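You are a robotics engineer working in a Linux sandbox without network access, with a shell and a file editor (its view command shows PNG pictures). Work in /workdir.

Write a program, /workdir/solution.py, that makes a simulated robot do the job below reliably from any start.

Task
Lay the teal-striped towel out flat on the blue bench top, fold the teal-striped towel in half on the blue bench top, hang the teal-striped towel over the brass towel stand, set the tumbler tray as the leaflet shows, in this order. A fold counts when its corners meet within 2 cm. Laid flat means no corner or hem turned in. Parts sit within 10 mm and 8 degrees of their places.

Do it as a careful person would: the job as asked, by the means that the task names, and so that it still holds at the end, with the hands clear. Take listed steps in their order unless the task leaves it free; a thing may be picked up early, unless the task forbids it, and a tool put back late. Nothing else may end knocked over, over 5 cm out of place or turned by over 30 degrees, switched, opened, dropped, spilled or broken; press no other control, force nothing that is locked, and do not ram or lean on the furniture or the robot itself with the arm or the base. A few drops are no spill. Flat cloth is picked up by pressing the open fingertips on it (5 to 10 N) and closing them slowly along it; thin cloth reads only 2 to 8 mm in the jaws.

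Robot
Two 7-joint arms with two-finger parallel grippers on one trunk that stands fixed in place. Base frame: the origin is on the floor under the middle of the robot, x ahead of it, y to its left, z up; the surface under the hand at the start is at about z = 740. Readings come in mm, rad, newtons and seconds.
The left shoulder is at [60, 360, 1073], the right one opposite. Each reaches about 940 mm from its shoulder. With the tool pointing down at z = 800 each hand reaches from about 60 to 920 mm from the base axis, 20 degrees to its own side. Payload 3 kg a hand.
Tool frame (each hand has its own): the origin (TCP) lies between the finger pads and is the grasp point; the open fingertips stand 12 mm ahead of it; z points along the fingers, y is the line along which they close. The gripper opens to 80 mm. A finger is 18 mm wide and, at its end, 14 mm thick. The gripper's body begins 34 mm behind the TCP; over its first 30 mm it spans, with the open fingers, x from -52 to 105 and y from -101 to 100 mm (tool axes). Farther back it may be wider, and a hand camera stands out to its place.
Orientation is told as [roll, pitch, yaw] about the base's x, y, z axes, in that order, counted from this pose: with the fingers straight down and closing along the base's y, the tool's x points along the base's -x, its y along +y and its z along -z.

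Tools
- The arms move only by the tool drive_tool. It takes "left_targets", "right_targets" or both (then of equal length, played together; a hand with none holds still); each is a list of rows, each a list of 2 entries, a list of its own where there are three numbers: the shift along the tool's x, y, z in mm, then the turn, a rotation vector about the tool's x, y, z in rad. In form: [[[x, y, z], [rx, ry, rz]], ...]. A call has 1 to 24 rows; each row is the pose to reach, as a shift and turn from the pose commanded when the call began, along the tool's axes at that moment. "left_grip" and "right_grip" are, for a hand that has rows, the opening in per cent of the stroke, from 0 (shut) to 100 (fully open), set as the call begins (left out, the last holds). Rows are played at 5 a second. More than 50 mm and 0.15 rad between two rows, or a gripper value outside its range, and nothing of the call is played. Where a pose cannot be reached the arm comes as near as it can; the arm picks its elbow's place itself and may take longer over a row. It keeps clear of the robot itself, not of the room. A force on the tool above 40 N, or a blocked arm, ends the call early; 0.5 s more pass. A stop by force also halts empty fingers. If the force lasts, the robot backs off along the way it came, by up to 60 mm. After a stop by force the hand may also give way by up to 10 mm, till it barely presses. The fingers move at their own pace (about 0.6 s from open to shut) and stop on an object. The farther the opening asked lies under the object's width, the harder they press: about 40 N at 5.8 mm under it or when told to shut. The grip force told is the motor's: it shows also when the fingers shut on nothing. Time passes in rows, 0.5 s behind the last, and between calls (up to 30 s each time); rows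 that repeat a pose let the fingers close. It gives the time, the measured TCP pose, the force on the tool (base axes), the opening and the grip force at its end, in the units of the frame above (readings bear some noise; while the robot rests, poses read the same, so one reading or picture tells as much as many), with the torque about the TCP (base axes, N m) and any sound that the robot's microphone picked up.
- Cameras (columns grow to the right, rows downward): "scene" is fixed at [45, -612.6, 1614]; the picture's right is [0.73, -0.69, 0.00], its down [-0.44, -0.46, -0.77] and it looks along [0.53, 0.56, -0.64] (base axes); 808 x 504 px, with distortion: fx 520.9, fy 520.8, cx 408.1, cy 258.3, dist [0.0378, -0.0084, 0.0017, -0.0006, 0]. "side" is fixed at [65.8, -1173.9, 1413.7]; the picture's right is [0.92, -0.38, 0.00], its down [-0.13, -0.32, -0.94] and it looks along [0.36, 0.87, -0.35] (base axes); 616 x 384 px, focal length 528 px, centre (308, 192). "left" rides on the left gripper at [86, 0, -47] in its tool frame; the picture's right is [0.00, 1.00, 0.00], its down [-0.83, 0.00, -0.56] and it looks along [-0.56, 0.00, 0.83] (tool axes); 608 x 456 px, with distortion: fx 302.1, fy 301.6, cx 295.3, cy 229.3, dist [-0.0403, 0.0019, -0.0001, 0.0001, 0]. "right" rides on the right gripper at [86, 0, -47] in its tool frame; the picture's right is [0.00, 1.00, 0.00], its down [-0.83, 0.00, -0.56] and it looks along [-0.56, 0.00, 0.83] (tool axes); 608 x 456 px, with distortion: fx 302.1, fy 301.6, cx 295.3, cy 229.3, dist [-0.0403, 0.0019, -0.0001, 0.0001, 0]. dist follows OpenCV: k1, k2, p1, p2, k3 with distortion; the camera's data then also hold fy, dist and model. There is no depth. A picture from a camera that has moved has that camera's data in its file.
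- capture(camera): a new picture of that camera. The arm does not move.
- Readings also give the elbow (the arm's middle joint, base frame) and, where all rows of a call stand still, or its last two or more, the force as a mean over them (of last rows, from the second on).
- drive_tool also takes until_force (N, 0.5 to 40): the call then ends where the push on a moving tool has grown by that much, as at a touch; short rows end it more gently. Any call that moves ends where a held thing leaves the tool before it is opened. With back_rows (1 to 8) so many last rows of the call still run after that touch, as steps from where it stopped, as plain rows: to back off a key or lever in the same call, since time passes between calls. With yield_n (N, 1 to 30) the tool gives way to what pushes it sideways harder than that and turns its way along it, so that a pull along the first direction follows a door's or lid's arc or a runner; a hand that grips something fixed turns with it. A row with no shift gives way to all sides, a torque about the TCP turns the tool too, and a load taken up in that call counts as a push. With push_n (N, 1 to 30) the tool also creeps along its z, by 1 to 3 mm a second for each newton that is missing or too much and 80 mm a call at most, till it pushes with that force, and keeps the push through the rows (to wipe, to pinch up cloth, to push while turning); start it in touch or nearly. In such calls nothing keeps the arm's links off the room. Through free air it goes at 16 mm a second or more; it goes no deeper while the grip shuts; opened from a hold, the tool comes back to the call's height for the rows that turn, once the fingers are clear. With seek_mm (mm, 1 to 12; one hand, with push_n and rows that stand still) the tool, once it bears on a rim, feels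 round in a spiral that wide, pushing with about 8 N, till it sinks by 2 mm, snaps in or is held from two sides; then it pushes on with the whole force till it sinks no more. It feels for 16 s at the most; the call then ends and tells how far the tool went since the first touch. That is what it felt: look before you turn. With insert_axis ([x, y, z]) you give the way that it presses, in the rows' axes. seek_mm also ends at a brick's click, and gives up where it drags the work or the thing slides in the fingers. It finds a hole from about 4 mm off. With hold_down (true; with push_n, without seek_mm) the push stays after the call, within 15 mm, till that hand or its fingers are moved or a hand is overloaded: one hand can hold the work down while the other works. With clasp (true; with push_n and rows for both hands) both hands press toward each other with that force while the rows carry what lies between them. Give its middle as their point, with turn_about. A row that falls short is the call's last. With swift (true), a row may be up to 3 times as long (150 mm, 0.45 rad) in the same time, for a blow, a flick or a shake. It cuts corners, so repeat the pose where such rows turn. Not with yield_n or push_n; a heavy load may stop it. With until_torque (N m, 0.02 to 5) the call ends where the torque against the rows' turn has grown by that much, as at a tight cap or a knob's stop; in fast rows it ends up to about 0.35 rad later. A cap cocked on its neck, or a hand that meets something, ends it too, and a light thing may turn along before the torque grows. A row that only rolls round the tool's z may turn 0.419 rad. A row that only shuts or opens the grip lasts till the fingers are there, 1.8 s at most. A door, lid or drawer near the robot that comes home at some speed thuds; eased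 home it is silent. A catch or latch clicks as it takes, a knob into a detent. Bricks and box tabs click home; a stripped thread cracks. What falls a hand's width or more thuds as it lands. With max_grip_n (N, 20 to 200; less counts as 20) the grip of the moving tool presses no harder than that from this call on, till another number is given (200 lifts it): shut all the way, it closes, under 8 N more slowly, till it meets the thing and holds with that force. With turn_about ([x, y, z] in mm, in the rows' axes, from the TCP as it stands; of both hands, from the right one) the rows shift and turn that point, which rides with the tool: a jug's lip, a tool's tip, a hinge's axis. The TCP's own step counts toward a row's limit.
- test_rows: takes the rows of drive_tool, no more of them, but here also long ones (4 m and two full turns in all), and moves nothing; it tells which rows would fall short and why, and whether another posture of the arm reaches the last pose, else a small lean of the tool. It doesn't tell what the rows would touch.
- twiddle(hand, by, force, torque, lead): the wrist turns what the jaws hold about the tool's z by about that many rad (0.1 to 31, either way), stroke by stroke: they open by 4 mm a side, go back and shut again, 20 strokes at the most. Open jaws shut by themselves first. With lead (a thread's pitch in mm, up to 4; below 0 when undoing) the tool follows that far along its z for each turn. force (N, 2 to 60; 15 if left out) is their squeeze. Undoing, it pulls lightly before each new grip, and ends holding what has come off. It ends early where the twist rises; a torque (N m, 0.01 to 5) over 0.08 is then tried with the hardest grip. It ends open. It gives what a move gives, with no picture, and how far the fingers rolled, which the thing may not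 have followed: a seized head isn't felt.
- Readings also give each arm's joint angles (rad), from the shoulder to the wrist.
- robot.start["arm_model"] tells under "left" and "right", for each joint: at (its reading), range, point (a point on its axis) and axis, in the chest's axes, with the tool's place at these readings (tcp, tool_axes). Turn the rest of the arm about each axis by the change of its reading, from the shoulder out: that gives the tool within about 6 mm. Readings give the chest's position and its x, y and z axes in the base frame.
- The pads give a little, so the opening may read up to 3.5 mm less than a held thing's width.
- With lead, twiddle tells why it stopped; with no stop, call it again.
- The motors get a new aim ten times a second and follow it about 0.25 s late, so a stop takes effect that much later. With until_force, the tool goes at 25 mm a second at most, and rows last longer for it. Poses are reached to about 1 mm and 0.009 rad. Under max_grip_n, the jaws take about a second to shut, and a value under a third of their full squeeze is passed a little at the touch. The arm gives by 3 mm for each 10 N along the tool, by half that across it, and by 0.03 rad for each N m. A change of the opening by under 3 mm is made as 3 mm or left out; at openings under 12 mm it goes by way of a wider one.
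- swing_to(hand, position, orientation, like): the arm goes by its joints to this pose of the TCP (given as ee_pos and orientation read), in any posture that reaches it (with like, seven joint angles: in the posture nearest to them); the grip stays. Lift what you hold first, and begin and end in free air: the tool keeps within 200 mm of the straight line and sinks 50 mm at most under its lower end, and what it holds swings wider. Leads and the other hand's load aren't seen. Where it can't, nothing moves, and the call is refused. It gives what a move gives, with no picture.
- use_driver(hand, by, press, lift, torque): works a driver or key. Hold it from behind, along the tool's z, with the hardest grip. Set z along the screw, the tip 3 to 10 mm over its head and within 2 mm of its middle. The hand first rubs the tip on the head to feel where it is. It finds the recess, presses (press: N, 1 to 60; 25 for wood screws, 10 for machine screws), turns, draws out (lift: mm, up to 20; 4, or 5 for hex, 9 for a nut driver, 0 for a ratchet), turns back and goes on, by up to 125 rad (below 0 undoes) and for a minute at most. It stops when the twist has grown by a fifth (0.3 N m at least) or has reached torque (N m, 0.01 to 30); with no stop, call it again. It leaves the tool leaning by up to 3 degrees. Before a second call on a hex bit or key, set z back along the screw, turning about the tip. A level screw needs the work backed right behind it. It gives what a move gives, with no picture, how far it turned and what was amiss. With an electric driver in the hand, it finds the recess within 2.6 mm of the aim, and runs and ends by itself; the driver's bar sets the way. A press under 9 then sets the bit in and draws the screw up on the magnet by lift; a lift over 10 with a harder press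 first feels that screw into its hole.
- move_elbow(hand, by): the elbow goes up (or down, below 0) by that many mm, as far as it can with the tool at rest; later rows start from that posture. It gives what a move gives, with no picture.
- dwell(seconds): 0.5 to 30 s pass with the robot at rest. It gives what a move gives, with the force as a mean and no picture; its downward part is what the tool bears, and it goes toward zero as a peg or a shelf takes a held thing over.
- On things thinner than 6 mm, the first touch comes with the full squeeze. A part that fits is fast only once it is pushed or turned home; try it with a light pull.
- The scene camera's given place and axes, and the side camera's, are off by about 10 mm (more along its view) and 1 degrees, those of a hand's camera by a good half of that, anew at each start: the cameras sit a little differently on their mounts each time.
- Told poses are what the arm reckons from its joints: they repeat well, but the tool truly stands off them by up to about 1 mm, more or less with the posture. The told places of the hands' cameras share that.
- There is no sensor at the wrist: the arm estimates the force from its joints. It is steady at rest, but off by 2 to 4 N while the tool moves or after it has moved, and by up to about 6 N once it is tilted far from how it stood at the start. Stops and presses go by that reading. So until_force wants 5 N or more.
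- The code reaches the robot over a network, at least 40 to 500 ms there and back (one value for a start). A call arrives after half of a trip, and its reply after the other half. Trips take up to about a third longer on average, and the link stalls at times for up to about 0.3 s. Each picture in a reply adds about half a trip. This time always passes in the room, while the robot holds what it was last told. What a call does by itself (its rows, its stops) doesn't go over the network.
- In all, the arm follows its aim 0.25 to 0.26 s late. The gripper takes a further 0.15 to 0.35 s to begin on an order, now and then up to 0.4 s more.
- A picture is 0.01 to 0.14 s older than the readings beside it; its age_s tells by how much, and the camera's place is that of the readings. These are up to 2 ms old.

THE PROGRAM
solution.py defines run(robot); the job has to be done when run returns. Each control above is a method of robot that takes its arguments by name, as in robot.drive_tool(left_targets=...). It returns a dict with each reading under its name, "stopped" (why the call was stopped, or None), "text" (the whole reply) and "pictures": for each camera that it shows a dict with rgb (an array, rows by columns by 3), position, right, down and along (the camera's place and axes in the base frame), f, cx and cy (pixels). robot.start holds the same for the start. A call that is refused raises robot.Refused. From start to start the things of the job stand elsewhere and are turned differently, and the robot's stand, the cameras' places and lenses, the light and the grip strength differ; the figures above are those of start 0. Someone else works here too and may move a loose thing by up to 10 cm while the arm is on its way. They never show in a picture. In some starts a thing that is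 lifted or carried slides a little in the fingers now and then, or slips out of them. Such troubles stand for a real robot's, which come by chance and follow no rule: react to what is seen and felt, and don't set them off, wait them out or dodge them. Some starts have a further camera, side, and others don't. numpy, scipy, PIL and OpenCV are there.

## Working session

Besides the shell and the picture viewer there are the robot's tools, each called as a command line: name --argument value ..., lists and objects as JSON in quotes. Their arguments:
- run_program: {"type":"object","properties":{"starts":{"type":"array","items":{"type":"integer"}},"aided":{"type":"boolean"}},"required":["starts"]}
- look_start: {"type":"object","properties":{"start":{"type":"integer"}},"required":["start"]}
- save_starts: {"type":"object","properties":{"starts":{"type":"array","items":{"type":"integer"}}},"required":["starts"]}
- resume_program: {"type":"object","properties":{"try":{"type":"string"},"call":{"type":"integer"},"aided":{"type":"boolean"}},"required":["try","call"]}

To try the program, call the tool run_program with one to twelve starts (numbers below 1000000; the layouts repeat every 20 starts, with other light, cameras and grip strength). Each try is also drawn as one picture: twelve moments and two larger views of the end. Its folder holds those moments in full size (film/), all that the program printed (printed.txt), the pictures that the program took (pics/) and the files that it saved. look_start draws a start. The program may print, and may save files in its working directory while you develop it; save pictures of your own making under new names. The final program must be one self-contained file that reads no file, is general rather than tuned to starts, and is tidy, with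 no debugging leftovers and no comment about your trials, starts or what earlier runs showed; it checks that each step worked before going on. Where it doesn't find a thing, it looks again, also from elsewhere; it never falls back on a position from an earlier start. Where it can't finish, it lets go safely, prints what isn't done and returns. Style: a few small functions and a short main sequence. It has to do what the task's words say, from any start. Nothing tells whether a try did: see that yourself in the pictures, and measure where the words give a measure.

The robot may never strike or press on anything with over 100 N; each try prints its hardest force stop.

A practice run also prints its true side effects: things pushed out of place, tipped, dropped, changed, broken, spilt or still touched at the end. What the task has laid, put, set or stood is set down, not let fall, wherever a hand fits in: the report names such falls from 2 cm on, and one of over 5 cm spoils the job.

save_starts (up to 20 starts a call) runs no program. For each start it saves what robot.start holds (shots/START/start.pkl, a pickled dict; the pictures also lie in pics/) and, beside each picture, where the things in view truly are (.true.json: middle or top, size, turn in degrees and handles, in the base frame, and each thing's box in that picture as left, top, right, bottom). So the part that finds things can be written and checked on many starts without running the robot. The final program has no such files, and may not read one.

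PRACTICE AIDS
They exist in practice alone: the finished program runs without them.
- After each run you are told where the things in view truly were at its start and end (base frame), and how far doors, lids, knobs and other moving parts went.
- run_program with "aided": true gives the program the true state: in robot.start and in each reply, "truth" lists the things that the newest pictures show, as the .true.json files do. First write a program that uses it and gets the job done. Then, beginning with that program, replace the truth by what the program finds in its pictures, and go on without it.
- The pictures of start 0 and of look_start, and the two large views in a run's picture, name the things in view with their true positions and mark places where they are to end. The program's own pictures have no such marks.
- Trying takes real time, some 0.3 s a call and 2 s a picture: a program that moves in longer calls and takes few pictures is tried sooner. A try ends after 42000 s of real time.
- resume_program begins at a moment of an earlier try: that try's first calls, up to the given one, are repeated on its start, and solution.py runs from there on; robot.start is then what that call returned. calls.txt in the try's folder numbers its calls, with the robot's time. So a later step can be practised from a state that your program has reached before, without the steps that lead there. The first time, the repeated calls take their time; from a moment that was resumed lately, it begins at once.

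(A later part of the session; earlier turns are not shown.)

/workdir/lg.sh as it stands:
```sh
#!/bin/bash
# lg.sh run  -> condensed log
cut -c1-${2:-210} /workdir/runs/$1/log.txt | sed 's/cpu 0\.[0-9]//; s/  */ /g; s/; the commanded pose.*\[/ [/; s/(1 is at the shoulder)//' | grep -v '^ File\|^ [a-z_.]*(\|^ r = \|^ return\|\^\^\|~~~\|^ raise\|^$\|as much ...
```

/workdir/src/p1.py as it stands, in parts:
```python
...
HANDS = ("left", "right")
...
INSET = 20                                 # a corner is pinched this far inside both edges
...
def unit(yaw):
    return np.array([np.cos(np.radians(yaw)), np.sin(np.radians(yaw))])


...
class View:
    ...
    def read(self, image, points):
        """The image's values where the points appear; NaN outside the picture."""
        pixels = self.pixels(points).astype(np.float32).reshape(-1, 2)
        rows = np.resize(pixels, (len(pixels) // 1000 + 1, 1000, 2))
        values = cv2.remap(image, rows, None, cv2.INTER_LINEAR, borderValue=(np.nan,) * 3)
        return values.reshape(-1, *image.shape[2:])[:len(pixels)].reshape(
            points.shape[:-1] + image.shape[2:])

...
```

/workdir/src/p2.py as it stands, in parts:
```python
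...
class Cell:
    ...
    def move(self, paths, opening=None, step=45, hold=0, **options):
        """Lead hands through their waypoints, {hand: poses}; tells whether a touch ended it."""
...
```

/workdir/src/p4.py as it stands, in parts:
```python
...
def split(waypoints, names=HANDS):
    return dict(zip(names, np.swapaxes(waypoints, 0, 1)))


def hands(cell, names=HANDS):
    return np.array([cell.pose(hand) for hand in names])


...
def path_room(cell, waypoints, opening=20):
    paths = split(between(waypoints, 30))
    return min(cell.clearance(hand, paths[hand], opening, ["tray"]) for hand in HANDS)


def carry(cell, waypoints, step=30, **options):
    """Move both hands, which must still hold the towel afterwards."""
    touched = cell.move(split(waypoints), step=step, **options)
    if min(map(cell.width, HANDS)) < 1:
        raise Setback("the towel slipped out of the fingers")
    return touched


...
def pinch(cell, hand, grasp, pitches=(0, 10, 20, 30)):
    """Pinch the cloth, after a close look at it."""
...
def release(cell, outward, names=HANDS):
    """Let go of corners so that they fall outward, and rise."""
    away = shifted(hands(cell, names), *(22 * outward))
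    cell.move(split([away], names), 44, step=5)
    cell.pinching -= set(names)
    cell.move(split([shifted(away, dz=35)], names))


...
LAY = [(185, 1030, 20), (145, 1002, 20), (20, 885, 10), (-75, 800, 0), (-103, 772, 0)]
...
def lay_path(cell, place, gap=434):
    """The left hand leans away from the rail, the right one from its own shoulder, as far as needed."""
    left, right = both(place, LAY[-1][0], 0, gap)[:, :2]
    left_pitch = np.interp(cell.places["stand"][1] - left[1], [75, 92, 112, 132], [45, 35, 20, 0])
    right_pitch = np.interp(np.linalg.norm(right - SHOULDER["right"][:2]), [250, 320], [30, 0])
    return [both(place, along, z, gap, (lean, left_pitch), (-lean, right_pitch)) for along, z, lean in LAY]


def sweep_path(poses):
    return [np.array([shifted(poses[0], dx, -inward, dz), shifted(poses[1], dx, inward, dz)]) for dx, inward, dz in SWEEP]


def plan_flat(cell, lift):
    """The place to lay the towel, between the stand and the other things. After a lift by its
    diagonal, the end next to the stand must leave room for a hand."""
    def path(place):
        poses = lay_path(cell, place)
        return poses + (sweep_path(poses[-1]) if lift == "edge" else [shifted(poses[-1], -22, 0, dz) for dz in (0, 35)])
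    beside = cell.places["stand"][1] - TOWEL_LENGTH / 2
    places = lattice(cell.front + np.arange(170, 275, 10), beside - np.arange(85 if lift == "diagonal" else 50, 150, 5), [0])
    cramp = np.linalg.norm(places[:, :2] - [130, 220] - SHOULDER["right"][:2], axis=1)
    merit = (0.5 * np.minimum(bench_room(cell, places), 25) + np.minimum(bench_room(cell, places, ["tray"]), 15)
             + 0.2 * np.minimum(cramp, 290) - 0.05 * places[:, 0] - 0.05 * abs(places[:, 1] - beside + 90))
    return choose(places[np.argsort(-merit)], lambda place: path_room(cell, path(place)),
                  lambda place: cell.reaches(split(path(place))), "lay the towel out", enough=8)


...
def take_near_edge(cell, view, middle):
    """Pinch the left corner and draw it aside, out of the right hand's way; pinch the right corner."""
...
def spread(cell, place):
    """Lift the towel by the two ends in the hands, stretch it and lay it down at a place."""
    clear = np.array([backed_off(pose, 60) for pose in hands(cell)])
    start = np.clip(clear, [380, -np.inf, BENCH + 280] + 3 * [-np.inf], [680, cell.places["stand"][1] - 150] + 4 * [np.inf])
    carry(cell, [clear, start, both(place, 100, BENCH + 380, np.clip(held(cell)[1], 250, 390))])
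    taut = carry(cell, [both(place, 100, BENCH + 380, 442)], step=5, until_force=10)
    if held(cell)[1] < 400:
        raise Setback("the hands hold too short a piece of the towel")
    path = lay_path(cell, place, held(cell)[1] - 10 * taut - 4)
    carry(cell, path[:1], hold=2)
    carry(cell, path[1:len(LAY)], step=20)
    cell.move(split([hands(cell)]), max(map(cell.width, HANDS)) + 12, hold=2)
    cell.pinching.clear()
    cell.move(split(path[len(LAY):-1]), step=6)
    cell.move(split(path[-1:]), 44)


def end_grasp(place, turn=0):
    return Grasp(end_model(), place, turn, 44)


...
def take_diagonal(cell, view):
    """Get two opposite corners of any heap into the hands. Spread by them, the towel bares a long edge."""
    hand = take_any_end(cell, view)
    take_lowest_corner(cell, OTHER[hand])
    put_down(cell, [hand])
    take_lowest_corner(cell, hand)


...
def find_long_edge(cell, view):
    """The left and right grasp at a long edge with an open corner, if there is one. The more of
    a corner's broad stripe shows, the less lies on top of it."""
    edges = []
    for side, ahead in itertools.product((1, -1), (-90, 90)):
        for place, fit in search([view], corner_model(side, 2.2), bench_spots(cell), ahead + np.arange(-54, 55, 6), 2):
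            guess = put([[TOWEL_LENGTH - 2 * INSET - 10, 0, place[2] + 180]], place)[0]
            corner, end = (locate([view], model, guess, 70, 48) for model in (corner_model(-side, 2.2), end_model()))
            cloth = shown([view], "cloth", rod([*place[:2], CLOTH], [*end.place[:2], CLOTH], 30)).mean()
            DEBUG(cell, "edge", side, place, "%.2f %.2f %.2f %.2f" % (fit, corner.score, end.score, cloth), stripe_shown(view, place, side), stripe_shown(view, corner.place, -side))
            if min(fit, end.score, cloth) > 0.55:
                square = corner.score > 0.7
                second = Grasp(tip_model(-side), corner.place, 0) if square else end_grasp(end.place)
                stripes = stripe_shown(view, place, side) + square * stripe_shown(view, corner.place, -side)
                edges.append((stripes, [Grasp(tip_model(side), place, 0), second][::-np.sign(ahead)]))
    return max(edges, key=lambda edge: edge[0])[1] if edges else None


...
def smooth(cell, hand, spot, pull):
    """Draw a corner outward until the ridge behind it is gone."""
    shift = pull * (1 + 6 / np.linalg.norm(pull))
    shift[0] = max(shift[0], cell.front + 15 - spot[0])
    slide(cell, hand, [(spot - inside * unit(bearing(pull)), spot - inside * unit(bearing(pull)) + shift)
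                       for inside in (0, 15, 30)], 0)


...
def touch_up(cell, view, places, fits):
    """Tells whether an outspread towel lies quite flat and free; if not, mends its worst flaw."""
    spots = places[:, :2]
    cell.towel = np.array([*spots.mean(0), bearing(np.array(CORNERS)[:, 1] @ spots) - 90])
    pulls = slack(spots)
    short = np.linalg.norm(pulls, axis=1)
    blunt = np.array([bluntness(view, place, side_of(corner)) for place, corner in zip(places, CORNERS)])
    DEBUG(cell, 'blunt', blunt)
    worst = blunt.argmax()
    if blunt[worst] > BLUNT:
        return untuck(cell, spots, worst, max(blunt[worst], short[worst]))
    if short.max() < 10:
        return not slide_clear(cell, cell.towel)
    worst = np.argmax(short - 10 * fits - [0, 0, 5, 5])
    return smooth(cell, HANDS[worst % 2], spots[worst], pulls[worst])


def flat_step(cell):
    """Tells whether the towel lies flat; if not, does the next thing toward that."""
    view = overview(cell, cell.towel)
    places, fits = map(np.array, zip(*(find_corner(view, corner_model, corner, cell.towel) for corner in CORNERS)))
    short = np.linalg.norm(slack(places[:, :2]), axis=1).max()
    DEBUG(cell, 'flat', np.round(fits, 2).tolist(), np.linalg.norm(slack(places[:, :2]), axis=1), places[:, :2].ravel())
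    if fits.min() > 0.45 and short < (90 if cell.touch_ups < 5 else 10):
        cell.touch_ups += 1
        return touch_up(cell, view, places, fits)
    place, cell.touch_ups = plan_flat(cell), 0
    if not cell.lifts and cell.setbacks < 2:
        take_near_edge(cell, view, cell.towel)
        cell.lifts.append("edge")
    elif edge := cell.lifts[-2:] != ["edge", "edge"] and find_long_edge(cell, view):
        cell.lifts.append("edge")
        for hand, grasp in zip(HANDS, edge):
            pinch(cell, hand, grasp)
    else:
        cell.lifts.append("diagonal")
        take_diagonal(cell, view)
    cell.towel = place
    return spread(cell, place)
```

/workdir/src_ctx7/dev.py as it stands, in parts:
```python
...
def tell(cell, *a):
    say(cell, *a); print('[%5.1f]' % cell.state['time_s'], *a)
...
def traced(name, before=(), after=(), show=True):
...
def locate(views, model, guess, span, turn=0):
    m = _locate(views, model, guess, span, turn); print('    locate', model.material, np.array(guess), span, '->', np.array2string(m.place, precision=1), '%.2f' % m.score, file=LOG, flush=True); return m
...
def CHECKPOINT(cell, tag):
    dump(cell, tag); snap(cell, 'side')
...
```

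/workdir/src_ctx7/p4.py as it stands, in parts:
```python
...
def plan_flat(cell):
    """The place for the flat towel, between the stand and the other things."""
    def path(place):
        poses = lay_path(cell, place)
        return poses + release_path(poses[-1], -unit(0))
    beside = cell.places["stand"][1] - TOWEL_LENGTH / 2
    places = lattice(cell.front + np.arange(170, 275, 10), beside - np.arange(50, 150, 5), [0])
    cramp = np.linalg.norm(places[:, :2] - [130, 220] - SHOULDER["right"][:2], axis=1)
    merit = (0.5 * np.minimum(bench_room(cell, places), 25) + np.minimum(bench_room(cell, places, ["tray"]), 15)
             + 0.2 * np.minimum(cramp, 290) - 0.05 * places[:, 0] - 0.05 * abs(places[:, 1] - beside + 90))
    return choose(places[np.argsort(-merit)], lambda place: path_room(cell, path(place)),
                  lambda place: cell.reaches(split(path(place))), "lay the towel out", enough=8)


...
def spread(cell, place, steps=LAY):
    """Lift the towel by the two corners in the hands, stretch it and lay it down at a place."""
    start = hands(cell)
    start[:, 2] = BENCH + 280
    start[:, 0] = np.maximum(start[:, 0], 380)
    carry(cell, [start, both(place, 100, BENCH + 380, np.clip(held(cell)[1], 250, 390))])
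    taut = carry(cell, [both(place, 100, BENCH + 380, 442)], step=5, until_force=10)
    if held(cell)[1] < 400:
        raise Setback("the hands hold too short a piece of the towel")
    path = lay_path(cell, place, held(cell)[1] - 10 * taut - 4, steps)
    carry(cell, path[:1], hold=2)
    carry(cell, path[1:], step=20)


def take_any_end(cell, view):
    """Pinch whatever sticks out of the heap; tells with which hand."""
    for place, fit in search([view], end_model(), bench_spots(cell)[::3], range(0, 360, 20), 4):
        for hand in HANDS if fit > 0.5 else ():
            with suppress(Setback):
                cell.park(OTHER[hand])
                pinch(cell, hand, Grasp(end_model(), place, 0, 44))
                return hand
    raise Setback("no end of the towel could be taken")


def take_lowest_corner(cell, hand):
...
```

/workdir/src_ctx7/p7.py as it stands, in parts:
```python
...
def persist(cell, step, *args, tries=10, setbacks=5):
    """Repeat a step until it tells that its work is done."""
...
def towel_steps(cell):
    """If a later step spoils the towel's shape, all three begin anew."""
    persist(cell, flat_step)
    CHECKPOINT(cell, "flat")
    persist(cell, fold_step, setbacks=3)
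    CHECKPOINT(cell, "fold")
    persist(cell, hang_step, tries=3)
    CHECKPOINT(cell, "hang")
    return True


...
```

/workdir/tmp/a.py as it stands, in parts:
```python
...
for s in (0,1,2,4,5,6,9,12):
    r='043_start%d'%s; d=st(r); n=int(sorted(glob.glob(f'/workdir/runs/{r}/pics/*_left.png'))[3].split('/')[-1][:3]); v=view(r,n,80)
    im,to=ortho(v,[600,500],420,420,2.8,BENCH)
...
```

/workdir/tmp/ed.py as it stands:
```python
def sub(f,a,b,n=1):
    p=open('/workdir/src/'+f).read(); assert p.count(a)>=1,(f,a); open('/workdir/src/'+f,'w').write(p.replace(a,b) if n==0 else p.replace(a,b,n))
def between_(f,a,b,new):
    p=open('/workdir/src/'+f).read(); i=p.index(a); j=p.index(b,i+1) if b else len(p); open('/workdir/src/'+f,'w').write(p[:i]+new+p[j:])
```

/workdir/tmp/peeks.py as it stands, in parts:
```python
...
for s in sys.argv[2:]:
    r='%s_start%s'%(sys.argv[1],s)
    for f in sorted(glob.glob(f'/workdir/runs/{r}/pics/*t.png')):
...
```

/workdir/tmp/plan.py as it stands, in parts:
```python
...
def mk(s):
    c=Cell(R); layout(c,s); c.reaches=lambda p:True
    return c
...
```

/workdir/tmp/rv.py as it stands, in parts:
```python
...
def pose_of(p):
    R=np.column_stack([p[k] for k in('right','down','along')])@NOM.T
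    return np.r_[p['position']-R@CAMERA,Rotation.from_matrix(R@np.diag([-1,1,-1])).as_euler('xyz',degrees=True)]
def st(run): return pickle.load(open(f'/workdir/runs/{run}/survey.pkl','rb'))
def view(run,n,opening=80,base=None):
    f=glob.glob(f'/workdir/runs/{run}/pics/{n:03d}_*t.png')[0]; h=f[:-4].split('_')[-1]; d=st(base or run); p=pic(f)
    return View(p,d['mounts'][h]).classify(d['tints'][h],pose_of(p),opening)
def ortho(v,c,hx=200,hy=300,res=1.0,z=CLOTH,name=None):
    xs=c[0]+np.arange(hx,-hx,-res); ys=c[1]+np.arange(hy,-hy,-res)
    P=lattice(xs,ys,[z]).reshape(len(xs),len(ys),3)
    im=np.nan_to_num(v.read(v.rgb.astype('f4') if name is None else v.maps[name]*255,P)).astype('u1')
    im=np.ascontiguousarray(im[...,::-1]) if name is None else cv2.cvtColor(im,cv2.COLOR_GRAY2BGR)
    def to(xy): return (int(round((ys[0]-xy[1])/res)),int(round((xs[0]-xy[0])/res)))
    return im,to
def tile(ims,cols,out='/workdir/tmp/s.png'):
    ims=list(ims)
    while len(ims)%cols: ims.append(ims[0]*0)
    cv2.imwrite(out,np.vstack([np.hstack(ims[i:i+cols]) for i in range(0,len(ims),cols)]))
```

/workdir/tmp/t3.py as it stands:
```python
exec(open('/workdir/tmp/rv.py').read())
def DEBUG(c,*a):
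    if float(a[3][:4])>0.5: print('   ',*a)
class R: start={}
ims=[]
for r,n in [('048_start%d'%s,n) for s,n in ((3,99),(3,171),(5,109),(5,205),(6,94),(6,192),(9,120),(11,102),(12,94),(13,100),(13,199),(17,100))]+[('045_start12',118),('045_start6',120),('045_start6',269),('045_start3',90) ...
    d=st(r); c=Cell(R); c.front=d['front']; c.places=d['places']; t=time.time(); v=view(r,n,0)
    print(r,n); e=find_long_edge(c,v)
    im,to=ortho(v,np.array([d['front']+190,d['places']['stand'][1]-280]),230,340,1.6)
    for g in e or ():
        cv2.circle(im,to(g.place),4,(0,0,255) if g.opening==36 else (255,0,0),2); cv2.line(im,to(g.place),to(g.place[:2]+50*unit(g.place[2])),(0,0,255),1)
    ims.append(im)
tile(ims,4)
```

View /workdir/tmp/s.png

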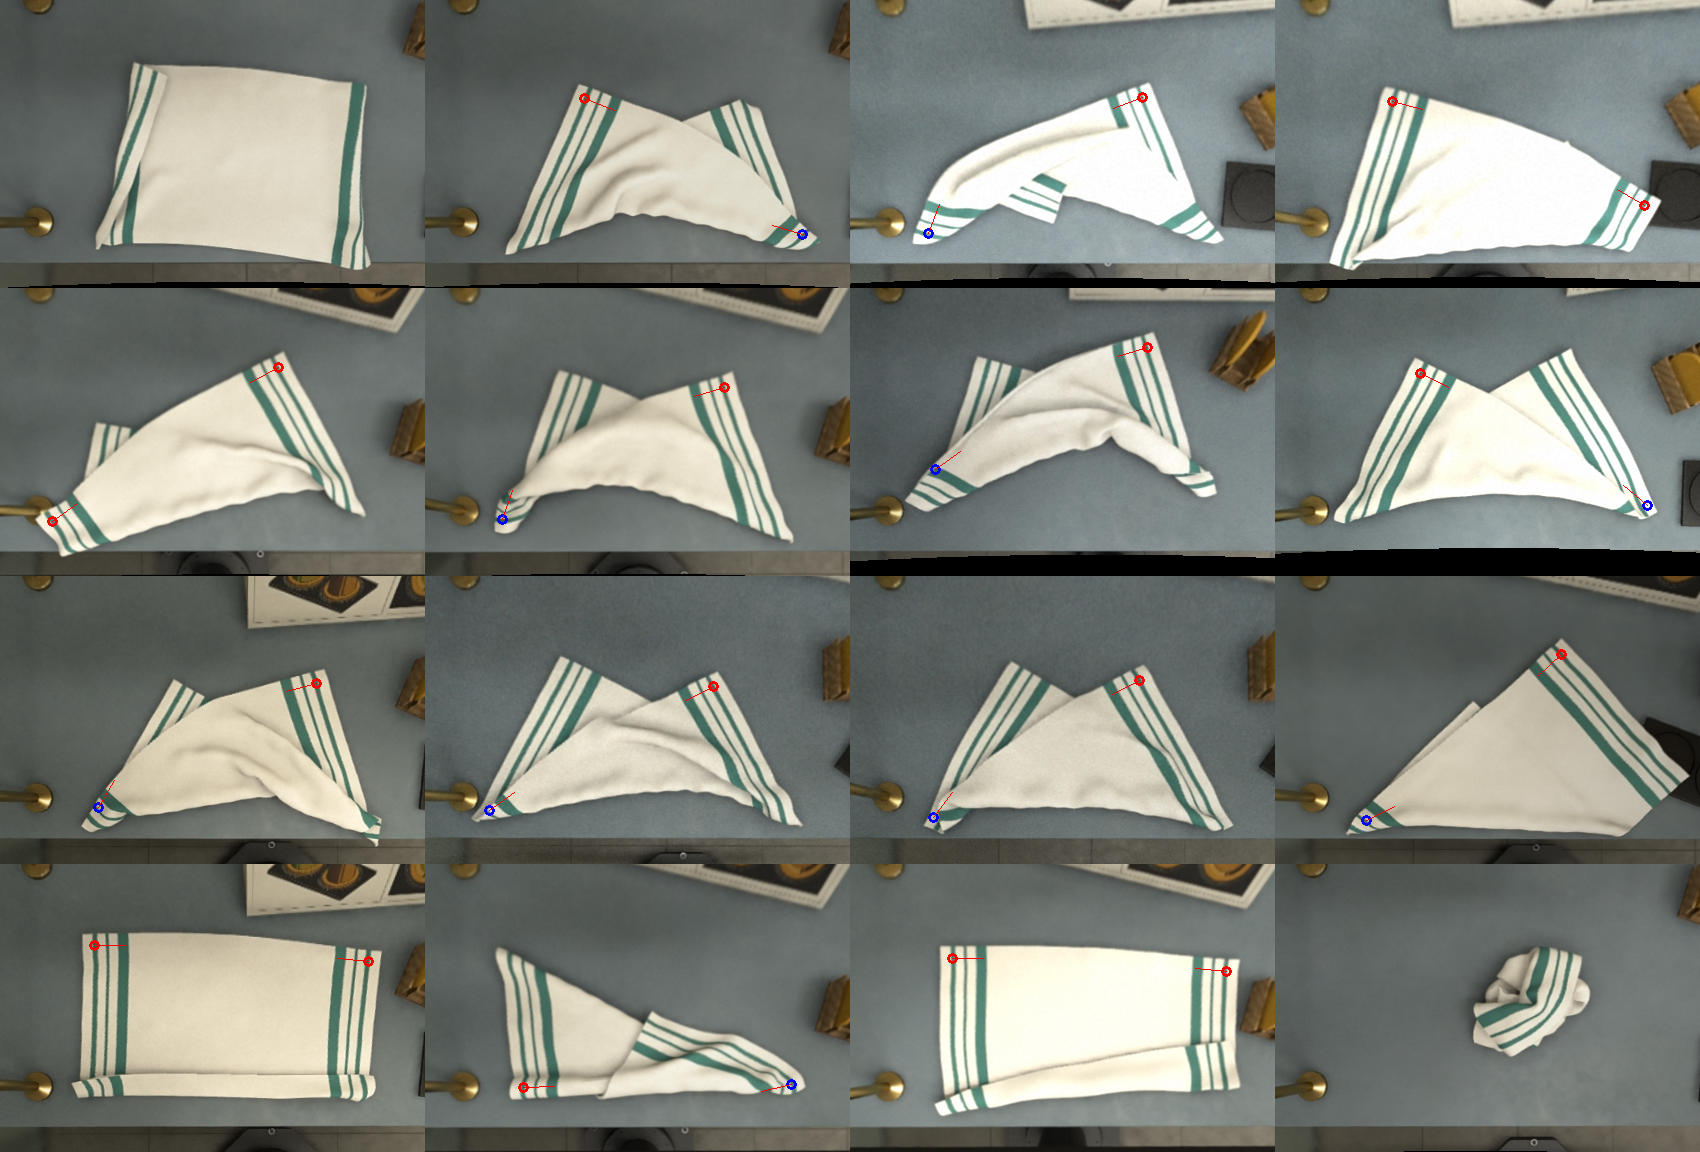

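```bash
cd /workdir; cat > tmp/e1.py <<'EOF'
exec(open('/workdir/tmp/ed.py').read())
sub('p4.py','locate([view], model, guess, 70, 48)','locate([view], model, guess, 120, 48)')
sub('p4.py','np.arange(85 if lift == "diagonal" else 50, 150, 5)','np.arange(50, 150, 5)')
sub('p4.py','''- 0.05 * abs(places[:, 1] - beside + 90))
''','''- 0.05 * abs(places[:, 1] - beside + 90)
             - (lift == "diagonal") * 5 * np.maximum(places[:, 1] - beside + 85, 0))
''')
between_('p4.py','    carry(cell, path[1:len(LAY)], step=20)','def end_grasp','''    carry(cell, path[1:], step=20)


def sweep_off(cell):
    """Let go of an edge that was pinched from its far side, and would stay turned in."""
    poses = hands(cell)
    *brush, up = sweep_path(poses)
    cell.move(split([poses]), max(map(cell.width, HANDS)) + 12, hold=2)
    cell.pinching.clear()
    cell.move(split(brush), step=6)
    cell.move(split([up]), 44)


''')
sub('p4.py','''    worst = blunt.argmax()
    if blunt''','''    overhang = cell.front + INSET - 2 - spots[:2, 0]
    if overhang.max() > 0:
        worst = overhang.argmax()
        return smooth(cell, HANDS[worst], spots[worst + 2], np.array([overhang[worst] + 12, 0]))
    worst = blunt.argmax()
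    if blunt''')
sub('p4.py','cell.touch_ups < 5','cell.touch_ups < 6')
between_('p4.py','    place, cell.touch_ups = plan_flat',None,'''    edge = cell.lifts[-2:] != ["edge", "edge"] and find_long_edge(cell, view)
    lift = "edge" if edge else "diagonal" if cell.lifts or cell.setbacks > 1 else "first"
    place, cell.touch_ups = plan_flat(cell, lift), 0
    if lift == "first":
        take_near_edge(cell, view, cell.towel)
    cell.lifts.append(lift)
    if lift == "diagonal":
        take_diagonal(cell, view)
    for hand, grasp in zip(HANDS, edge or ()):
        pinch(cell, hand, grasp)
    cell.towel = place
    spread(cell, place)
    return sweep_off(cell) if edge else release(cell, -unit(0))
''')
sub('p7.py','persist(cell, flat_step)','persist(cell, flat_step, tries=20)')
EOF
python3 tmp/e1.py; cat > src/t.py <<'EOF'
for n in 'plan_flat pinch slide trail spread put_down lay_down untuck smooth take_any_end take_near_edge hem_shift plan_fold pick_up set_down lay_mat stand_up'.split(): traced(n)
_st = set_tray
def set_tray(cell):
    _st(cell); CHECKPOINT(cell, 'tray'); tell(cell, 'lifts', cell.lifts, 'setbacks', cell.setbacks)
EOF
./make.sh src/dev.py src/t.py; python3 tmp/t3.py | grep -A3 "start9\|start12 94"; python3 - <<'EOF'
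exec(open('/workdir/tmp/plan.py').read())
for s in (5,9,11,17):
    c=mk(s); print(s,c.front,end=' ')
    for l in ('first','edge','diagonal'):
        t=time.time(); p=plan_flat(c,l); print(p[:2],'%.0f %.1fs'%(path_room(c,lay_path(c,p)),time.time()-t),end=' | ')
    print()
EOF
```

```text
1631 solution.py
048_start9 120
    edge 1 [541.5  44.7 106.2] 0.85 0.78 0.93 0.95 518 501
    edge -1 [ 504.3  303.2 -105.7] 0.83 0.30 0.98 0.95 155 518
    edge -1 [301.2 401.1 -35.6] 0.78 0.84 0.79 0.93 501 518
--
048_start12 94
    edge 1 [564.8  12.4 105.7] 0.92 0.65 0.99 0.95 694 362
    edge -1 [ 546.   234.2 -117.1] 0.66 0.26 0.94 0.99 15 203
    edge -1 [340.6 366.8 -38.2] 0.65 0.92 0.88 0.97 362 694
5 218 [418. -30.] 10 0.0s | [408. -30.] 10 0.0s | [458. -60.] 10 0.6s | 
9 216 [446. 170.] 8 0.1s | [446. 170.] 8 0.1s | [466. 135.] 10 0.3s | 
11 216 [436. 171.] 11 0.1s | [436. 171.] 11 0.1s | [456. 151.] 11 1.2s | 
17 316 [496. 161.] 8 0.1s | [516. 166.] 8 0.1s | [516. 116.] 12 0.2s | 
```

run_program --starts '[203,206,207,209,211,212,213,214,216,217,218,219]'

```text
start 203: the program ran to its end; ended at 410 s after 299 calls; force stops 0; side effects: none; picture: runs/049_start203/film.png
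truly, at the start (base frame, mm): teal-striped towel middle [614.0, 87.0, 760.0], its own corners [[484.0, 23.0, 743.0], [598.0, 62.0, 743.0], [721.0, 75.0, 762.0], [536.0, 245.0, 744.0]], 33% lying open; blue bench top top [815.0, 20.0, 740.0], turned -90.0 degrees; tumbler tray middle [548.0, -314.0, 744.0], turned 85.0 degrees; round mat middle [838.0, -199.0, 784.0], turned -18.0 degrees; tooth glass middle [678.0, -289.0, 783.0], turned -87.0 degrees; round mat middle [824.0, -241.0, 784.0], turned -18.0 degrees; tooth glass middle [719.0, -385.0, 783.0], turned -122.0 degrees
truly, at the end (base frame, mm): teal-striped towel middle [697.0, 410.0, 913.0], its own corners [[842.0, 433.0, 860.0], [551.0, 430.0, 876.0], [549.0, 424.0, 852.0], [841.0, 427.0, 851.0]], 13% lying open; blue bench top top [815.0, 20.0, 740.0], turned -90.0 degrees; tumbler tray middle [548.0, -314.0, 744.0], turned 85.0 degrees; round mat middle [543.0, -361.0, 749.0], turned 116.0 degrees; tooth glass middle [553.0, -267.0, 795.0], turned -115.0 degrees; round mat middle [553.0, -267.0, 749.0], turned 117.0 degrees; tooth glass middle [545.0, -359.0, 795.0], turned -124.0 degrees
[270.4] SETBACK stopped in row 3 (right hand): the held thing left the tool; the commanded pose is now the measured one glass_step>pick_up>move
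[400.3] lifts ['first'] setbacks 1
The job is done.

start 206: the program ran to its end; ended at 514 s after 330 calls; force stops 0; side effects: none; picture: runs/049_start206/film.png
truly, at the start (base frame, mm): 
truly, at the end (base frame, mm): teal-striped towel middle [463.0, 261.0, 913.0], its own corners [[610.0, 282.0, 865.0], [319.0, 278.0, 864.0], [320.0, 274.0, 843.0], [613.0, 276.0, 853.0]], 13% lying open; blue bench top top [565.0, -130.0, 740.0], turned -90.0 degrees; tumbler tray middle [331.0, -588.0, 744.0], turned 69.0 degrees; round mat middle [315.0, -633.0, 749.0], turned 117.0 degrees; tooth glass middle [348.0, -544.0, 795.0], turned -103.0 degrees; round mat middle [349.0, -544.0, 749.0], turned 118.0 degrees; tooth glass middle [316.0, -631.0, 795.0], turned -21.0 degrees; coaster rack middle [400.0, -347.0, 757.0], turned -107.0 degrees
[445.9] SETBACK the fingers missed the brown glass_step>pick_up
[507.8] lifts ['first'] setbacks 1
The job is done.

start 207: the program ran to its end; ended at 733 s after 456 calls; force stops 0; side effects: none; picture: runs/049_start207/film.png
truly, at the start (base frame, mm): 
truly, at the end (base frame, mm): teal-striped towel middle [514.0, 361.0, 912.0], its own corners [[374.0, 382.0, 862.0], [663.0, 389.0, 869.0], [655.0, 375.0, 836.0], [363.0, 366.0, 845.0]], 13% lying open; blue bench top top [615.0, -30.0, 740.0], turned -90.0 degrees; tumbler tray middle [391.0, -383.0, 744.0], turned 99.0 degrees; round mat middle [399.0, -432.0, 749.0], turned 113.0 degrees; tooth glass middle [385.0, -336.0, 795.0], turned -97.0 degrees; round mat middle [382.0, -334.0, 749.0], turned -57.0 degrees; tooth glass middle [398.0, -427.0, 795.0], turned -95.0 degrees; coaster rack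 middle [598.0, -273.0, 757.0], turned -69.0 degrees
[184.7] SETBACK stopped in row 2 (right hand): the held thing left the tool; the commanded pose is now the measured one fold_step>fold_over>lay_lower_half>carry>move
[210.4] SETBACK the towel's hem was not found fold_step>find_hem
[216.7] SETBACK the towel's hem was not found fold_step>find_hem
[216.7] SETBACK the towel's hem was not found towel_steps>persist
[461.9] SETBACK the towel is not where it was seen hang_step>hem_corners>relocate
[721.0] lifts ['first', 'edge'] setbacks 5
The job is done.

start 209: the program ran to its end; ended at 477 s after 295 calls; force stops 0; side effects: none; picture: runs/049_start209/film.png
truly, at the start (base frame, mm): 
truly, at the end (base frame, mm): teal-striped towel middle [464.0, 460.0, 913.0], its own corners [[606.0, 482.0, 859.0], [314.0, 479.0, 880.0], [315.0, 475.0, 856.0], [608.0, 469.0, 850.0]], 13% lying open; blue bench top top [565.0, 70.0, 740.0], turned -90.0 degrees; tumbler tray middle [301.0, -295.0, 744.0], turned -96.0 degrees; round mat middle [292.0, -339.0, 751.0], turned 115.0 degrees; tooth glass middle [307.0, -247.0, 795.0], turned -70.0 degrees; round mat middle [305.0, -246.0, 749.0], turned -57.0 degrees; tooth glass middle [297.0, -342.0, 796.0], turned -71.0 degrees
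[464.3] lifts ['first'] setbacks 0
The job is done.

start 211: the program ran to its end; ended at 1096 s after 804 calls; force stops 1, the hardest at 53 N; side effects: none; picture: runs/049_start211/film.png
truly, at the start (base frame, mm): 
truly, at the end (base frame, mm): 
[124.9] SETBACK stopped in row 5 (left hand): the arm was blocked (arm near the robot's body); the commanded pose is now the measured on fold_step>fold_over>lay_lower_half>carry>move
[150.4] SETBACK the towel's hem was not found fold_step>find_hem
[153.3] SETBACK the towel's hem was not found fold_step>find_hem
[153.3] SETBACK the towel's hem was not found towel_steps>persist
[276.2] SETBACK stopped in row 1 (left hand): the arm was blocked (arm near the robot's body); the commanded pose is now the measured on fold_step>fold_over>release>move
[291.6] SETBACK the towel's hem was not found fold_step>find_hem
[295.2] SETBACK the towel's hem was not found fold_step>find_hem
[295.2] SETBACK the towel's hem was not found towel_steps>persist
[351.8] SETBACK there is no room to pinch the towel flat_step>take_diagonal>take_lowest_corner>pinch>go>choose
[732.5] SETBACK there is no room to pinch the towel flat_step>pinch>go>choose
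[740.5] SETBACK there is no room to pinch the towel flat_step>pinch>go>choose
[849.0] SETBACK the fingers did not catch the towel flat_step>take_diagonal>take_lowest_corner>pinch
[1088.7] SETBACK the fingers did not catch the towel flat_step>pinch
[1092.3] SETBACK the fingers did not catch the towel towel_steps>persist
Not done: lay the towel flat, fold it and hang it; set the tumbler tray (the fingers did not catch the towel).

start 212: the program ran to its end; ended at 579 s after 335 calls; force stops 0; side effects: none; picture: runs/049_start212/film.png
truly, at the start (base frame, mm): 
truly, at the end (base frame, mm): teal-striped towel middle [560.0, 461.0, 913.0], its own corners [[702.0, 479.0, 859.0], [417.0, 476.0, 867.0], [414.0, 470.0, 843.0], [708.0, 472.0, 848.0]], 13% lying open; blue bench top top [665.0, 70.0, 740.0], turned -90.0 degrees; tumbler tray middle [406.0, -258.0, 744.0], turned -95.0 degrees; round mat middle [403.0, -307.0, 749.0], turned 116.0 degrees; tooth glass middle [413.0, -211.0, 795.0], turned -112.0 degrees; round mat middle [413.0, -213.0, 749.0], turned 117.0 degrees; tooth glass middle [403.0, -304.0, 795.0], turned -79.0 degrees
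[190.6] SETBACK the fingers did not catch the towel fold_step>pinch
[571.5] lifts ['first'] setbacks 1
The job is done.

start 213: the program ran to its end; ended at 330 s after 271 calls; force stops 0; side effects: none; picture: runs/049_start213/film.png
truly, at the start (base frame, mm): 
truly, at the end (base frame, mm): teal-striped towel middle [608.0, 411.0, 913.0], its own corners [[751.0, 431.0, 859.0], [460.0, 429.0, 868.0], [462.0, 426.0, 846.0], [757.0, 426.0, 848.0]], 13% lying open; blue bench top top [715.0, 20.0, 740.0], turned -90.0 degrees; tumbler tray middle [467.0, -296.0, 744.0], turned -125.0 degrees; round mat middle [441.0, -336.0, 749.0], turned 117.0 degrees; tooth glass middle [495.0, -257.0, 795.0], turned -90.0 degrees; round mat middle [493.0, -261.0, 749.0], turned 115.0 degrees; tooth glass middle [441.0, -336.0, 795.0], turned -67.0 degrees
[325.8] lifts ['first'] setbacks 0
The job is done.

start 214: the program ran to its end; ended at 333 s after 259 calls; force stops 0; side effects: none; picture: runs/049_start214/film.png
truly, at the start (base frame, mm): 
truly, at the end (base frame, mm): teal-striped towel middle [603.0, 411.0, 913.0], its own corners [[749.0, 436.0, 862.0], [459.0, 427.0, 864.0], [460.0, 423.0, 842.0], [753.0, 427.0, 851.0]], 13% lying open; blue bench top top [715.0, 20.0, 740.0], turned -90.0 degrees; tumbler tray middle [455.0, -320.0, 744.0], turned 103.0 degrees; round mat middle [467.0, -367.0, 749.0], turned 117.0 degrees; tooth glass middle [444.0, -273.0, 795.0], turned -74.0 degrees; round mat middle [445.0, -275.0, 749.0], turned 117.0 degrees; tooth glass middle [465.0, -365.0, 795.0], turned -83.0 degrees
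[327.6] lifts ['first'] setbacks 0
The job is done.

start 216: the program ran to its end; ended at 632 s after 456 calls; force stops 0; side effects: none; picture: runs/049_start216/film.png
truly, at the start (base frame, mm): 
truly, at the end (base frame, mm): teal-striped towel middle [514.0, 411.0, 913.0], its own corners [[659.0, 436.0, 859.0], [365.0, 430.0, 874.0], [367.0, 422.0, 848.0], [657.0, 414.0, 851.0]], 13% lying open; blue bench top top [615.0, 20.0, 740.0], turned -90.0 degrees; tumbler tray middle [382.0, -366.0, 744.0], turned -107.0 degrees; round mat middle [368.0, -413.0, 749.0], turned 112.0 degrees; tooth glass middle [397.0, -321.0, 795.0], turned -60.0 degrees; round mat middle [397.0, -321.0, 749.0], turned 115.0 degrees; tooth glass middle [369.0, -412.0, 795.0], turned -97.0 degrees
[162.8] SETBACK stopped in row 1 (left hand): the arm was blocked (arm near the robot's body); the commanded pose is now the measured on fold_step>fold_over>release>move
[179.6] SETBACK the towel's hem was not found fold_step>find_hem
[183.2] SETBACK the towel's hem was not found fold_step>find_hem
[183.2] SETBACK the towel's hem was not found towel_steps>persist
[627.1] lifts ['first', 'diagonal', 'edge'] setbacks 4
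The job is done.

start 217: the program ran to its end; ended at 715 s after 513 calls; force stops 0; side effects: none; picture: runs/049_start217/film.png
truly, at the start (base frame, mm): 
truly, at the end (base frame, mm): teal-striped towel middle [557.0, 460.0, 913.0], its own corners [[701.0, 461.0, 857.0], [419.0, 463.0, 849.0], [413.0, 479.0, 866.0], [701.0, 492.0, 867.0]], 13% lying open; blue bench top top [665.0, 70.0, 740.0], turned -90.0 degrees; tumbler tray middle [428.0, -151.0, 744.0], turned -110.0 degrees; round mat middle [410.0, -193.0, 749.0], turned -55.0 degrees; tooth glass middle [446.0, -106.0, 795.0], turned -65.0 degrees; round mat middle [443.0, -106.0, 749.0], turned -56.0 degrees; tooth glass middle [414.0, -192.0, 795.0], turned -92.0 degrees
[ 97.4] SETBACK stopped in row 5 (right hand): the held thing left the tool; the commanded pose is now the measured one fold_step>fold_over>lay_lower_half>carry>move
[132.1] SETBACK the towel's hem was not found fold_step>find_hem
[135.5] SETBACK the towel's hem was not found fold_step>find_hem
[135.5] SETBACK the towel's hem was not found towel_steps>persist
[278.4] SETBACK the hands hold too short a piece of the towel flat_step>spread
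[708.0] lifts ['first', 'diagonal', 'edge', 'edge'] setbacks 5
The job is done.

start 218: the program ran to its end; ended at 3577 s after 2192 calls; force stops 4, the hardest at 50 N; side effects: none; picture: runs/049_start218/film.png
truly, at the start (base frame, mm): 
truly, at the end (base frame, mm): 
[100.1] SETBACK stopped in row 3 (right hand): the held thing left the tool; the commanded pose is now the measured one flat_step>spread>carry>move
[285.0] SETBACK stopped in row 3 (left hand): the held thing left the tool; the commanded pose is now the measured one flat_step>spread>carry>move
[457.7] SETBACK stopped in row 1 (right hand): the force on the tool passed its limit at 48 N (the readings are from after the stop); th flat_step>pinch>press>move
[498.5] SETBACK stopped in row 1 (right hand): the force on the tool passed its limit at 42 N (the readings are from after the stop); th flat_step>pinch>press>move
[567.7] SETBACK the fingers did not catch the towel flat_step>take_diagonal>take_lowest_corner>pinch
[583.0] SETBACK the fingers did not catch the towel towel_steps>persist
[796.9] SETBACK stopped in row 13 (left hand): the held thing left the tool; the commanded pose is now the measured one flat_step>take_diagonal>take_lowest_corner>trail>move
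[1296.3] SETBACK the fingers did not catch the towel flat_step>take_diagonal>take_lowest_corner>pinch
[1491.7] SETBACK stopped in row 3 (right hand): the held thing left the tool; the commanded pose is now the measured one flat_step>spread>carry>move
[1967.8] SETBACK the fingers did not catch the towel flat_step>take_diagonal>take_lowest_corner>pinch
[2311.9] SETBACK the hands hold too short a piece of the towel flat_step>spread
[2329.0] SETBACK the hands hold too short a piece of the towel towel_steps>persist
[2687.0] SETBACK stopped in row 1 (right hand): the force on the tool passed its limit at 48 N (the readings are from after the stop); th flat_step>pinch>press>move
[2728.4] SETBACK stopped in row 1 (right hand): the force on the tool passed its limit at 50 N (the readings are from after the stop); th flat_step>pinch>press>move
[3534.5] SETBACK there is no room to pinch the towel flat_step>pinch>go>choose
[3543.9] SETBACK there is no room to pinch the towel flat_step>pinch>go>choose
[3572.4] SETBACK stopped in row 6 (right hand): the held thing left the tool; the commanded pose is now the measured one flat_step>take_diagonal>take_lowest_corner>trail>move
[3576.1] SETBACK stopped in row 6 (right hand): the held thing left the tool; the commanded pose is now the measured one towel_steps>persist
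Not done: lay the towel flat, fold it and hang it; set the tumbler tray (stopped in row 6 (right hand): the held thing left the tool; the commanded pose is now the measured one).

start 219: the program ran to its end; ended at 783 s after 550 calls; force stops 0; side effects: none; picture: runs/049_start219/film.png
truly, at the start (base frame, mm): 
truly, at the end (base frame, mm): teal-striped towel middle [461.0, 311.0, 913.0], its own corners [[318.0, 316.0, 845.0], [610.0, 321.0, 856.0], [606.0, 342.0, 865.0], [318.0, 329.0, 866.0]], 13% lying open; blue bench top top [565.0, -80.0, 740.0], turned -90.0 degrees; tumbler tray middle [343.0, -443.0, 744.0], turned -85.0 degrees; round mat middle [347.0, -491.0, 749.0], turned 113.0 degrees; tooth glass middle [342.0, -396.0, 795.0], turned -96.0 degrees; round mat middle [340.0, -399.0, 749.0], turned 100.0 degrees; tooth glass middle [350.0, -488.0, 795.0], turned -64.0 degrees; coaster rack middle [485.0, -308.0, 757.0], turned -91.0 degrees
[ 56.6] SETBACK stopped in row 4 (right hand): the held thing left the tool; the commanded pose is now the measured one flat_step>spread>carry>move
[285.7] SETBACK a corner of the hem stays turned in fold_step>fold_over>lay_lower_half
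[314.7] SETBACK the towel's hem was not found fold_step>find_hem
[317.4] SETBACK the towel's hem was not found fold_step>find_hem
[317.4] SETBACK the towel's hem was not found towel_steps>persist
[685.5] SETBACK the fingers missed the green glass_step>pick_up
[779.3] lifts ['first', 'edge', 'edge', 'diagonal', 'edge'] setbacks 6
The job is done.
```

```bash
cd /workdir; cp solution.py tmp/sol_049.py; ./lg.sh 049_start211 190 | grep -v "locate\|edge \|^ [a-z]* \|Traceback\|<run" | sed -n 1,75p | cut -c1-190
```

```text
[ 8.3] CHECKPOINT survey
[ 13.6] joints right [-0.0, -0.6, -0.2, 2.5, -0.1, 1.2, -0.7]
[ 16.3] joints left [0.3, -0.6, 0.3, 2.4, 0.2, 1.4, 0.4]
[ 16.3] flat [0.8, 0.85, 0.43, 0.48] [300. 312. 312. 300.] [323. 288. 277. 95. 394. 255. 316. 78.]
[ 16.3] plan_flat first [438. 170. 0.] L [ 336. 150. 1134. -0. 9. -0.] 0.0 R [ 421. -449. 1120. -0. 0. 33.] 79.9 
[ 32.0] pinch left L [319. 276. 758. -0. 30. -97.] 4.4 R [ 420. -450. 1120. -0. 0. 33.] 79.9 
[ 50.5] pinch right L [400. 315. 828. 0. 0. -90.] 4.4 R [279. 99. 756. 0. -0. 55.] 6.5 
[ 67.6] spread L [334. 379. 772. 0. 41. -90.] 4.1 R [336. -37. 770. -1. -0. 90.] 3.7 
[ 74.0] joints right [-0.3, -0.6, 0.0, 2.5, 0.0, 1.2, -0.8]
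[ 79.2] joints left [0.1, -0.5, 0.3, 2.3, 0.2, 1.4, 0.3]
[ 79.2] flat [0.88, 0.87, 0.81, 0.78] [3. 6. 0. 6.] [319. 388. 328. -50. 578. 396. 580. -47.]
[ 79.2] blunt [3. 8. 3. 5.]
[ 79.2] CHECKPOINT flat
[ 80.7] joints right [-0.3, -0.6, 0.0, 2.5, 0.0, 1.2, -0.8]
[ 82.4] joints left [0.2, -0.1, 0.5, 2.1, 0.2, 1.2, 0.7]
[ 82.4] hem_shift [-47. 100.] L [ 421. 12. 1085. 0. 9. -0.] 0.0 R [ 420. -450. 1120. 0. 0. 32.] 79.9 
[ 92.2] slide left L [404. 163. 854. -0. 0. -65.] 69.7 R [ 421. -449. 1120. 0. 0. 32.] 79.9 
[ 93.3] joints right [-0.3, -0.6, 0.0, 2.5, 0.0, 1.2, -0.8]
[ 96.0] joints left [-0.1, -0.5, 0.6, 2.4, 0.4, 1.3, 0.4]
[ 96.0] hem_shift L [ 375. 112. 1086. 0. 9. 0.] 0.0 R [ 420. -451. 1120. -0. -0. 32.] 79.9 
[106.1] pinch left L [289. 43. 756. 0. -0. -7.] 4.1 R [ 420. -451. 1120. -0. -0. 32.] 79.9 
[121.7] pinch right L [289. 43. 800. -30. 0. -6.] 3.7 R [516. 19. 757. -1. 10. 156.] 3.4 
[121.7] plan_fold [320. 185. 0.] L [289. 43. 800. -30. 0. -6.] 3.7 R [516. 19. 757. -1. 10. 156.] 3.4 
 [124.9] stop/sound: stopped in row 5 (left hand): the arm was blocked (arm near the robot's body) []
[124.9] SETBACK stopped in row 5 (left hand): the arm was blocked (arm near the robot's body); the commanded pose is now the measured on fold_step>fold_over>lay_lower_half>carry>move
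[131.3] put_down L [259. 55. 807. -30. -0. -6.] 43.9 R [496. 29. 806. -0. 10. 170.] 44.2 
[131.3] lay_down L [259. 55. 807. -30. -0. -6.] 43.9 R [496. 29. 806. -0. 10. 170.] 44.2 
[143.6] joints right [-0.3, -0.6, 0.1, 2.5, 0.0, 1.2, -0.8]
[146.3] joints left [-1.8, 0.3, 2.4, 2.2, -0.0, 1.4, 0.6]
[150.4] relaxed left [0.1, -0.2, 0.4, 2.2, 0.2, 1.4, 0.4]
[150.4] SETBACK the towel's hem was not found fold_step>find_hem
 near, far = find_hem(cell)
[150.4] lay_down L [ 422. 106. 1087. 0. 16. 0.] 0.0 R [ 420. -450. 1121. -0. -0. 33.] 79.9 
[152.1] joints right [-0.3, -0.6, 0.1, 2.5, 0.0, 1.2, -0.8]
[153.3] joints left [0.2, -0.6, 0.5, 2.6, 0.3, 1.2, 0.5]
[153.3] SETBACK the towel's hem was not found fold_step>find_hem
 near, far = find_hem(cell)
[153.3] lay_down L [ 338. 106. 1080. -0. 2. 0.] 0.0 R [ 420. -450. 1120. 0. 0. 32.] 79.9 
[153.3] SETBACK the towel's hem was not found towel_steps>persist
[153.3] lay_down L [ 338. 106. 1080. -0. 2. 0.] 0.0 R [ 420. -450. 1120. 0. 0. 32.] 79.9 
[155.4] joints right [-0.3, -0.6, 0.1, 2.5, 0.0, 1.2, -0.8]
[158.1] joints left [0.1, -0.4, 0.1, 2.3, 0.1, 1.5, 0.2]
[158.1] flat [0.87, 0.93, 0.83, 0.39] [236. 58. 349. 349.] [319. 393. 264. 15. 579. 389. 576. 298.]
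[169.8] pinch left L [320. 380. 758. 0. 30. -93.] 7.5 R [ 420. -450. 1120. -0. -0. 32.] 79.9 
[180.2] pinch right L [319. 380. 759. -0. 30. -93.] 7.5 R [265. 20. 756. -0. -0. 86.] 3.4 
[194.8] spread L [334. 388. 774. 0. 45. -90.] 3.4 R [336. -49. 772. -0. -0. 90.] 3.1 
[204.0] joints right [-0.5, -0.6, 0.2, 2.5, 0.1, 1.2, -0.9]
[208.0] joints left [0.3, -0.3, 0.1, 2.1, 0.1, 1.5, 0.4]
[208.0] flat [0.82, 0.86, 0.86, 0.79] [8. 4. 0. 8.] [319. 387. 324. -49. 577. 398. 579. -42.]
[208.0] blunt [5. 4. 4. 6.]
[208.0] CHECKPOINT flat
[209.5] joints right [-0.5, -0.6, 0.2, 2.5, 0.1, 1.2, -0.9]
[211.1] joints left [0.4, 0.1, 0.3, 1.9, 0.2, 1.4, 0.6]
[211.1] hem_shift [-68. 80.] L [ 462. 13. 1086. 0. 16. 0.] 0.0 R [ 420. -450. 1120. 0. 0. 32.] 79.9 
[221.1] slide left L [379. 147. 852. -0. 0. -65.] 69.7 R [ 420. -450. 1119. 0. 0. 32.] 79.9 
[222.2] joints right [-0.5, -0.6, 0.2, 2.5, 0.1, 1.2, -1.0]
[225.4] joints left [0.1, -0.3, 0.4, 2.3, 0.3, 1.4, 0.5]
[225.4] hem_shift L [ 392. 95. 1087. 0. 16. 0.] 0.0 R [ 420. -450. 1120. -0. -0. 33.] 79.9 
[235.3] pinch left L [262. 30. 756. 0. -0. -3.] 4.1 R [ 420. -450. 1120. -0. -0. 33.] 79.9 
[250.5] pinch right L [262. 30. 798. -30. 0. -3.] 4.1 R [500. 18. 758. -0. 21. 164.] 3.4 
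[250.5] plan_fold [320. 145. 0.] L [262. 30. 798. -30. 0. -3.] 4.1 R [500. 18. 758. -0. 21. 164.] 3.4 
[269.0] lower [320. 145. 0.] [340. 135. 1.] [0. 3.] 254.0
 [276.2] stop/sound: stopped in row 1 (left hand): the arm was blocked (arm near the robot's body) []
[276.2] SETBACK stopped in row 1 (left hand): the arm was blocked (arm near the robot's body); the commanded pose is now the measured on fold_step>fold_over>release>move
[276.2] lay_down L [348. 261. 789. -0. 0. -89.] 43.9 R [354. 9. 789. -0. -0. 91.] 44.2 
[286.8] joints right [-0.3, -0.6, 0.0, 2.5, 0.0, 1.2, -0.8]
[290.3] joints left [-0.2, -0.7, 1.0, 2.3, 0.7, 1.3, 0.5]
[291.6] relaxed left [0.2, -0.5, 0.8, 2.4, 0.4, 1.2, 0.8]
[291.6] SETBACK the towel's hem was not found fold_step>find_hem
 near, far = find_hem(cell)
[291.6] lay_down L [ 271. -25. 1079. -0. 2. 0.] 0.0 R [ 420. -450. 1120. 0. -0. 33.] 79.9 
[293.3] joints right [-0.3, -0.6, 0.0, 2.5, 0.0, 1.2, -0.8]
[294.4] joints left [0.1, -0.3, 0.8, 2.2, 0.3, 1.2, 0.7]
[295.2] relaxed left [0.1, -0.3, 0.8, 2.2, 0.3, 1.2, 0.7]
[295.2] SETBACK the towel's hem was not found fold_step>find_hem
```

```bash
cd /workdir; cat > tmp/ovs.py <<'EOF'
exec(open('/workdir/tmp/rv.py').read())
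# ovs.py run starts... : orthos of all overview pictures
ims=[]; run=sys.argv[1]
for a in sys.argv[2:]:
    s,*sel=a.split(':'); r='%s_start%s'%(run,s); d=st(r); k=0
    for f in sorted(glob.glob(f'/workdir/runs/{r}/pics/*_left.png'),key=lambda f:int(f.split('/')[-1].split('_')[0])):
        n=int(f.split('/')[-1].split('_')[0]); p=pose_of(pic(f))
        if n>13 and p[2]>1010 and abs(p[5])<32 and abs(p[3])<3 and p[1]<400 and not (abs(p[4])<1):
            k+=1
            if sel and not eval(sel[0]): continue
            v=view(r,n,0); c=np.array([d['front']+190,d['places']['stand'][1]-280])
            im,to=ortho(v,c,230,340,2.6); cv2.putText(im,'%s #%d p%d'%(s,k,n),(3,14),0,0.45,(0,0,255),1); ims.append(im)
tile(ims[:48],6)
EOF
python3 tmp/ovs.py 049 211
```

```text
(no output)
```

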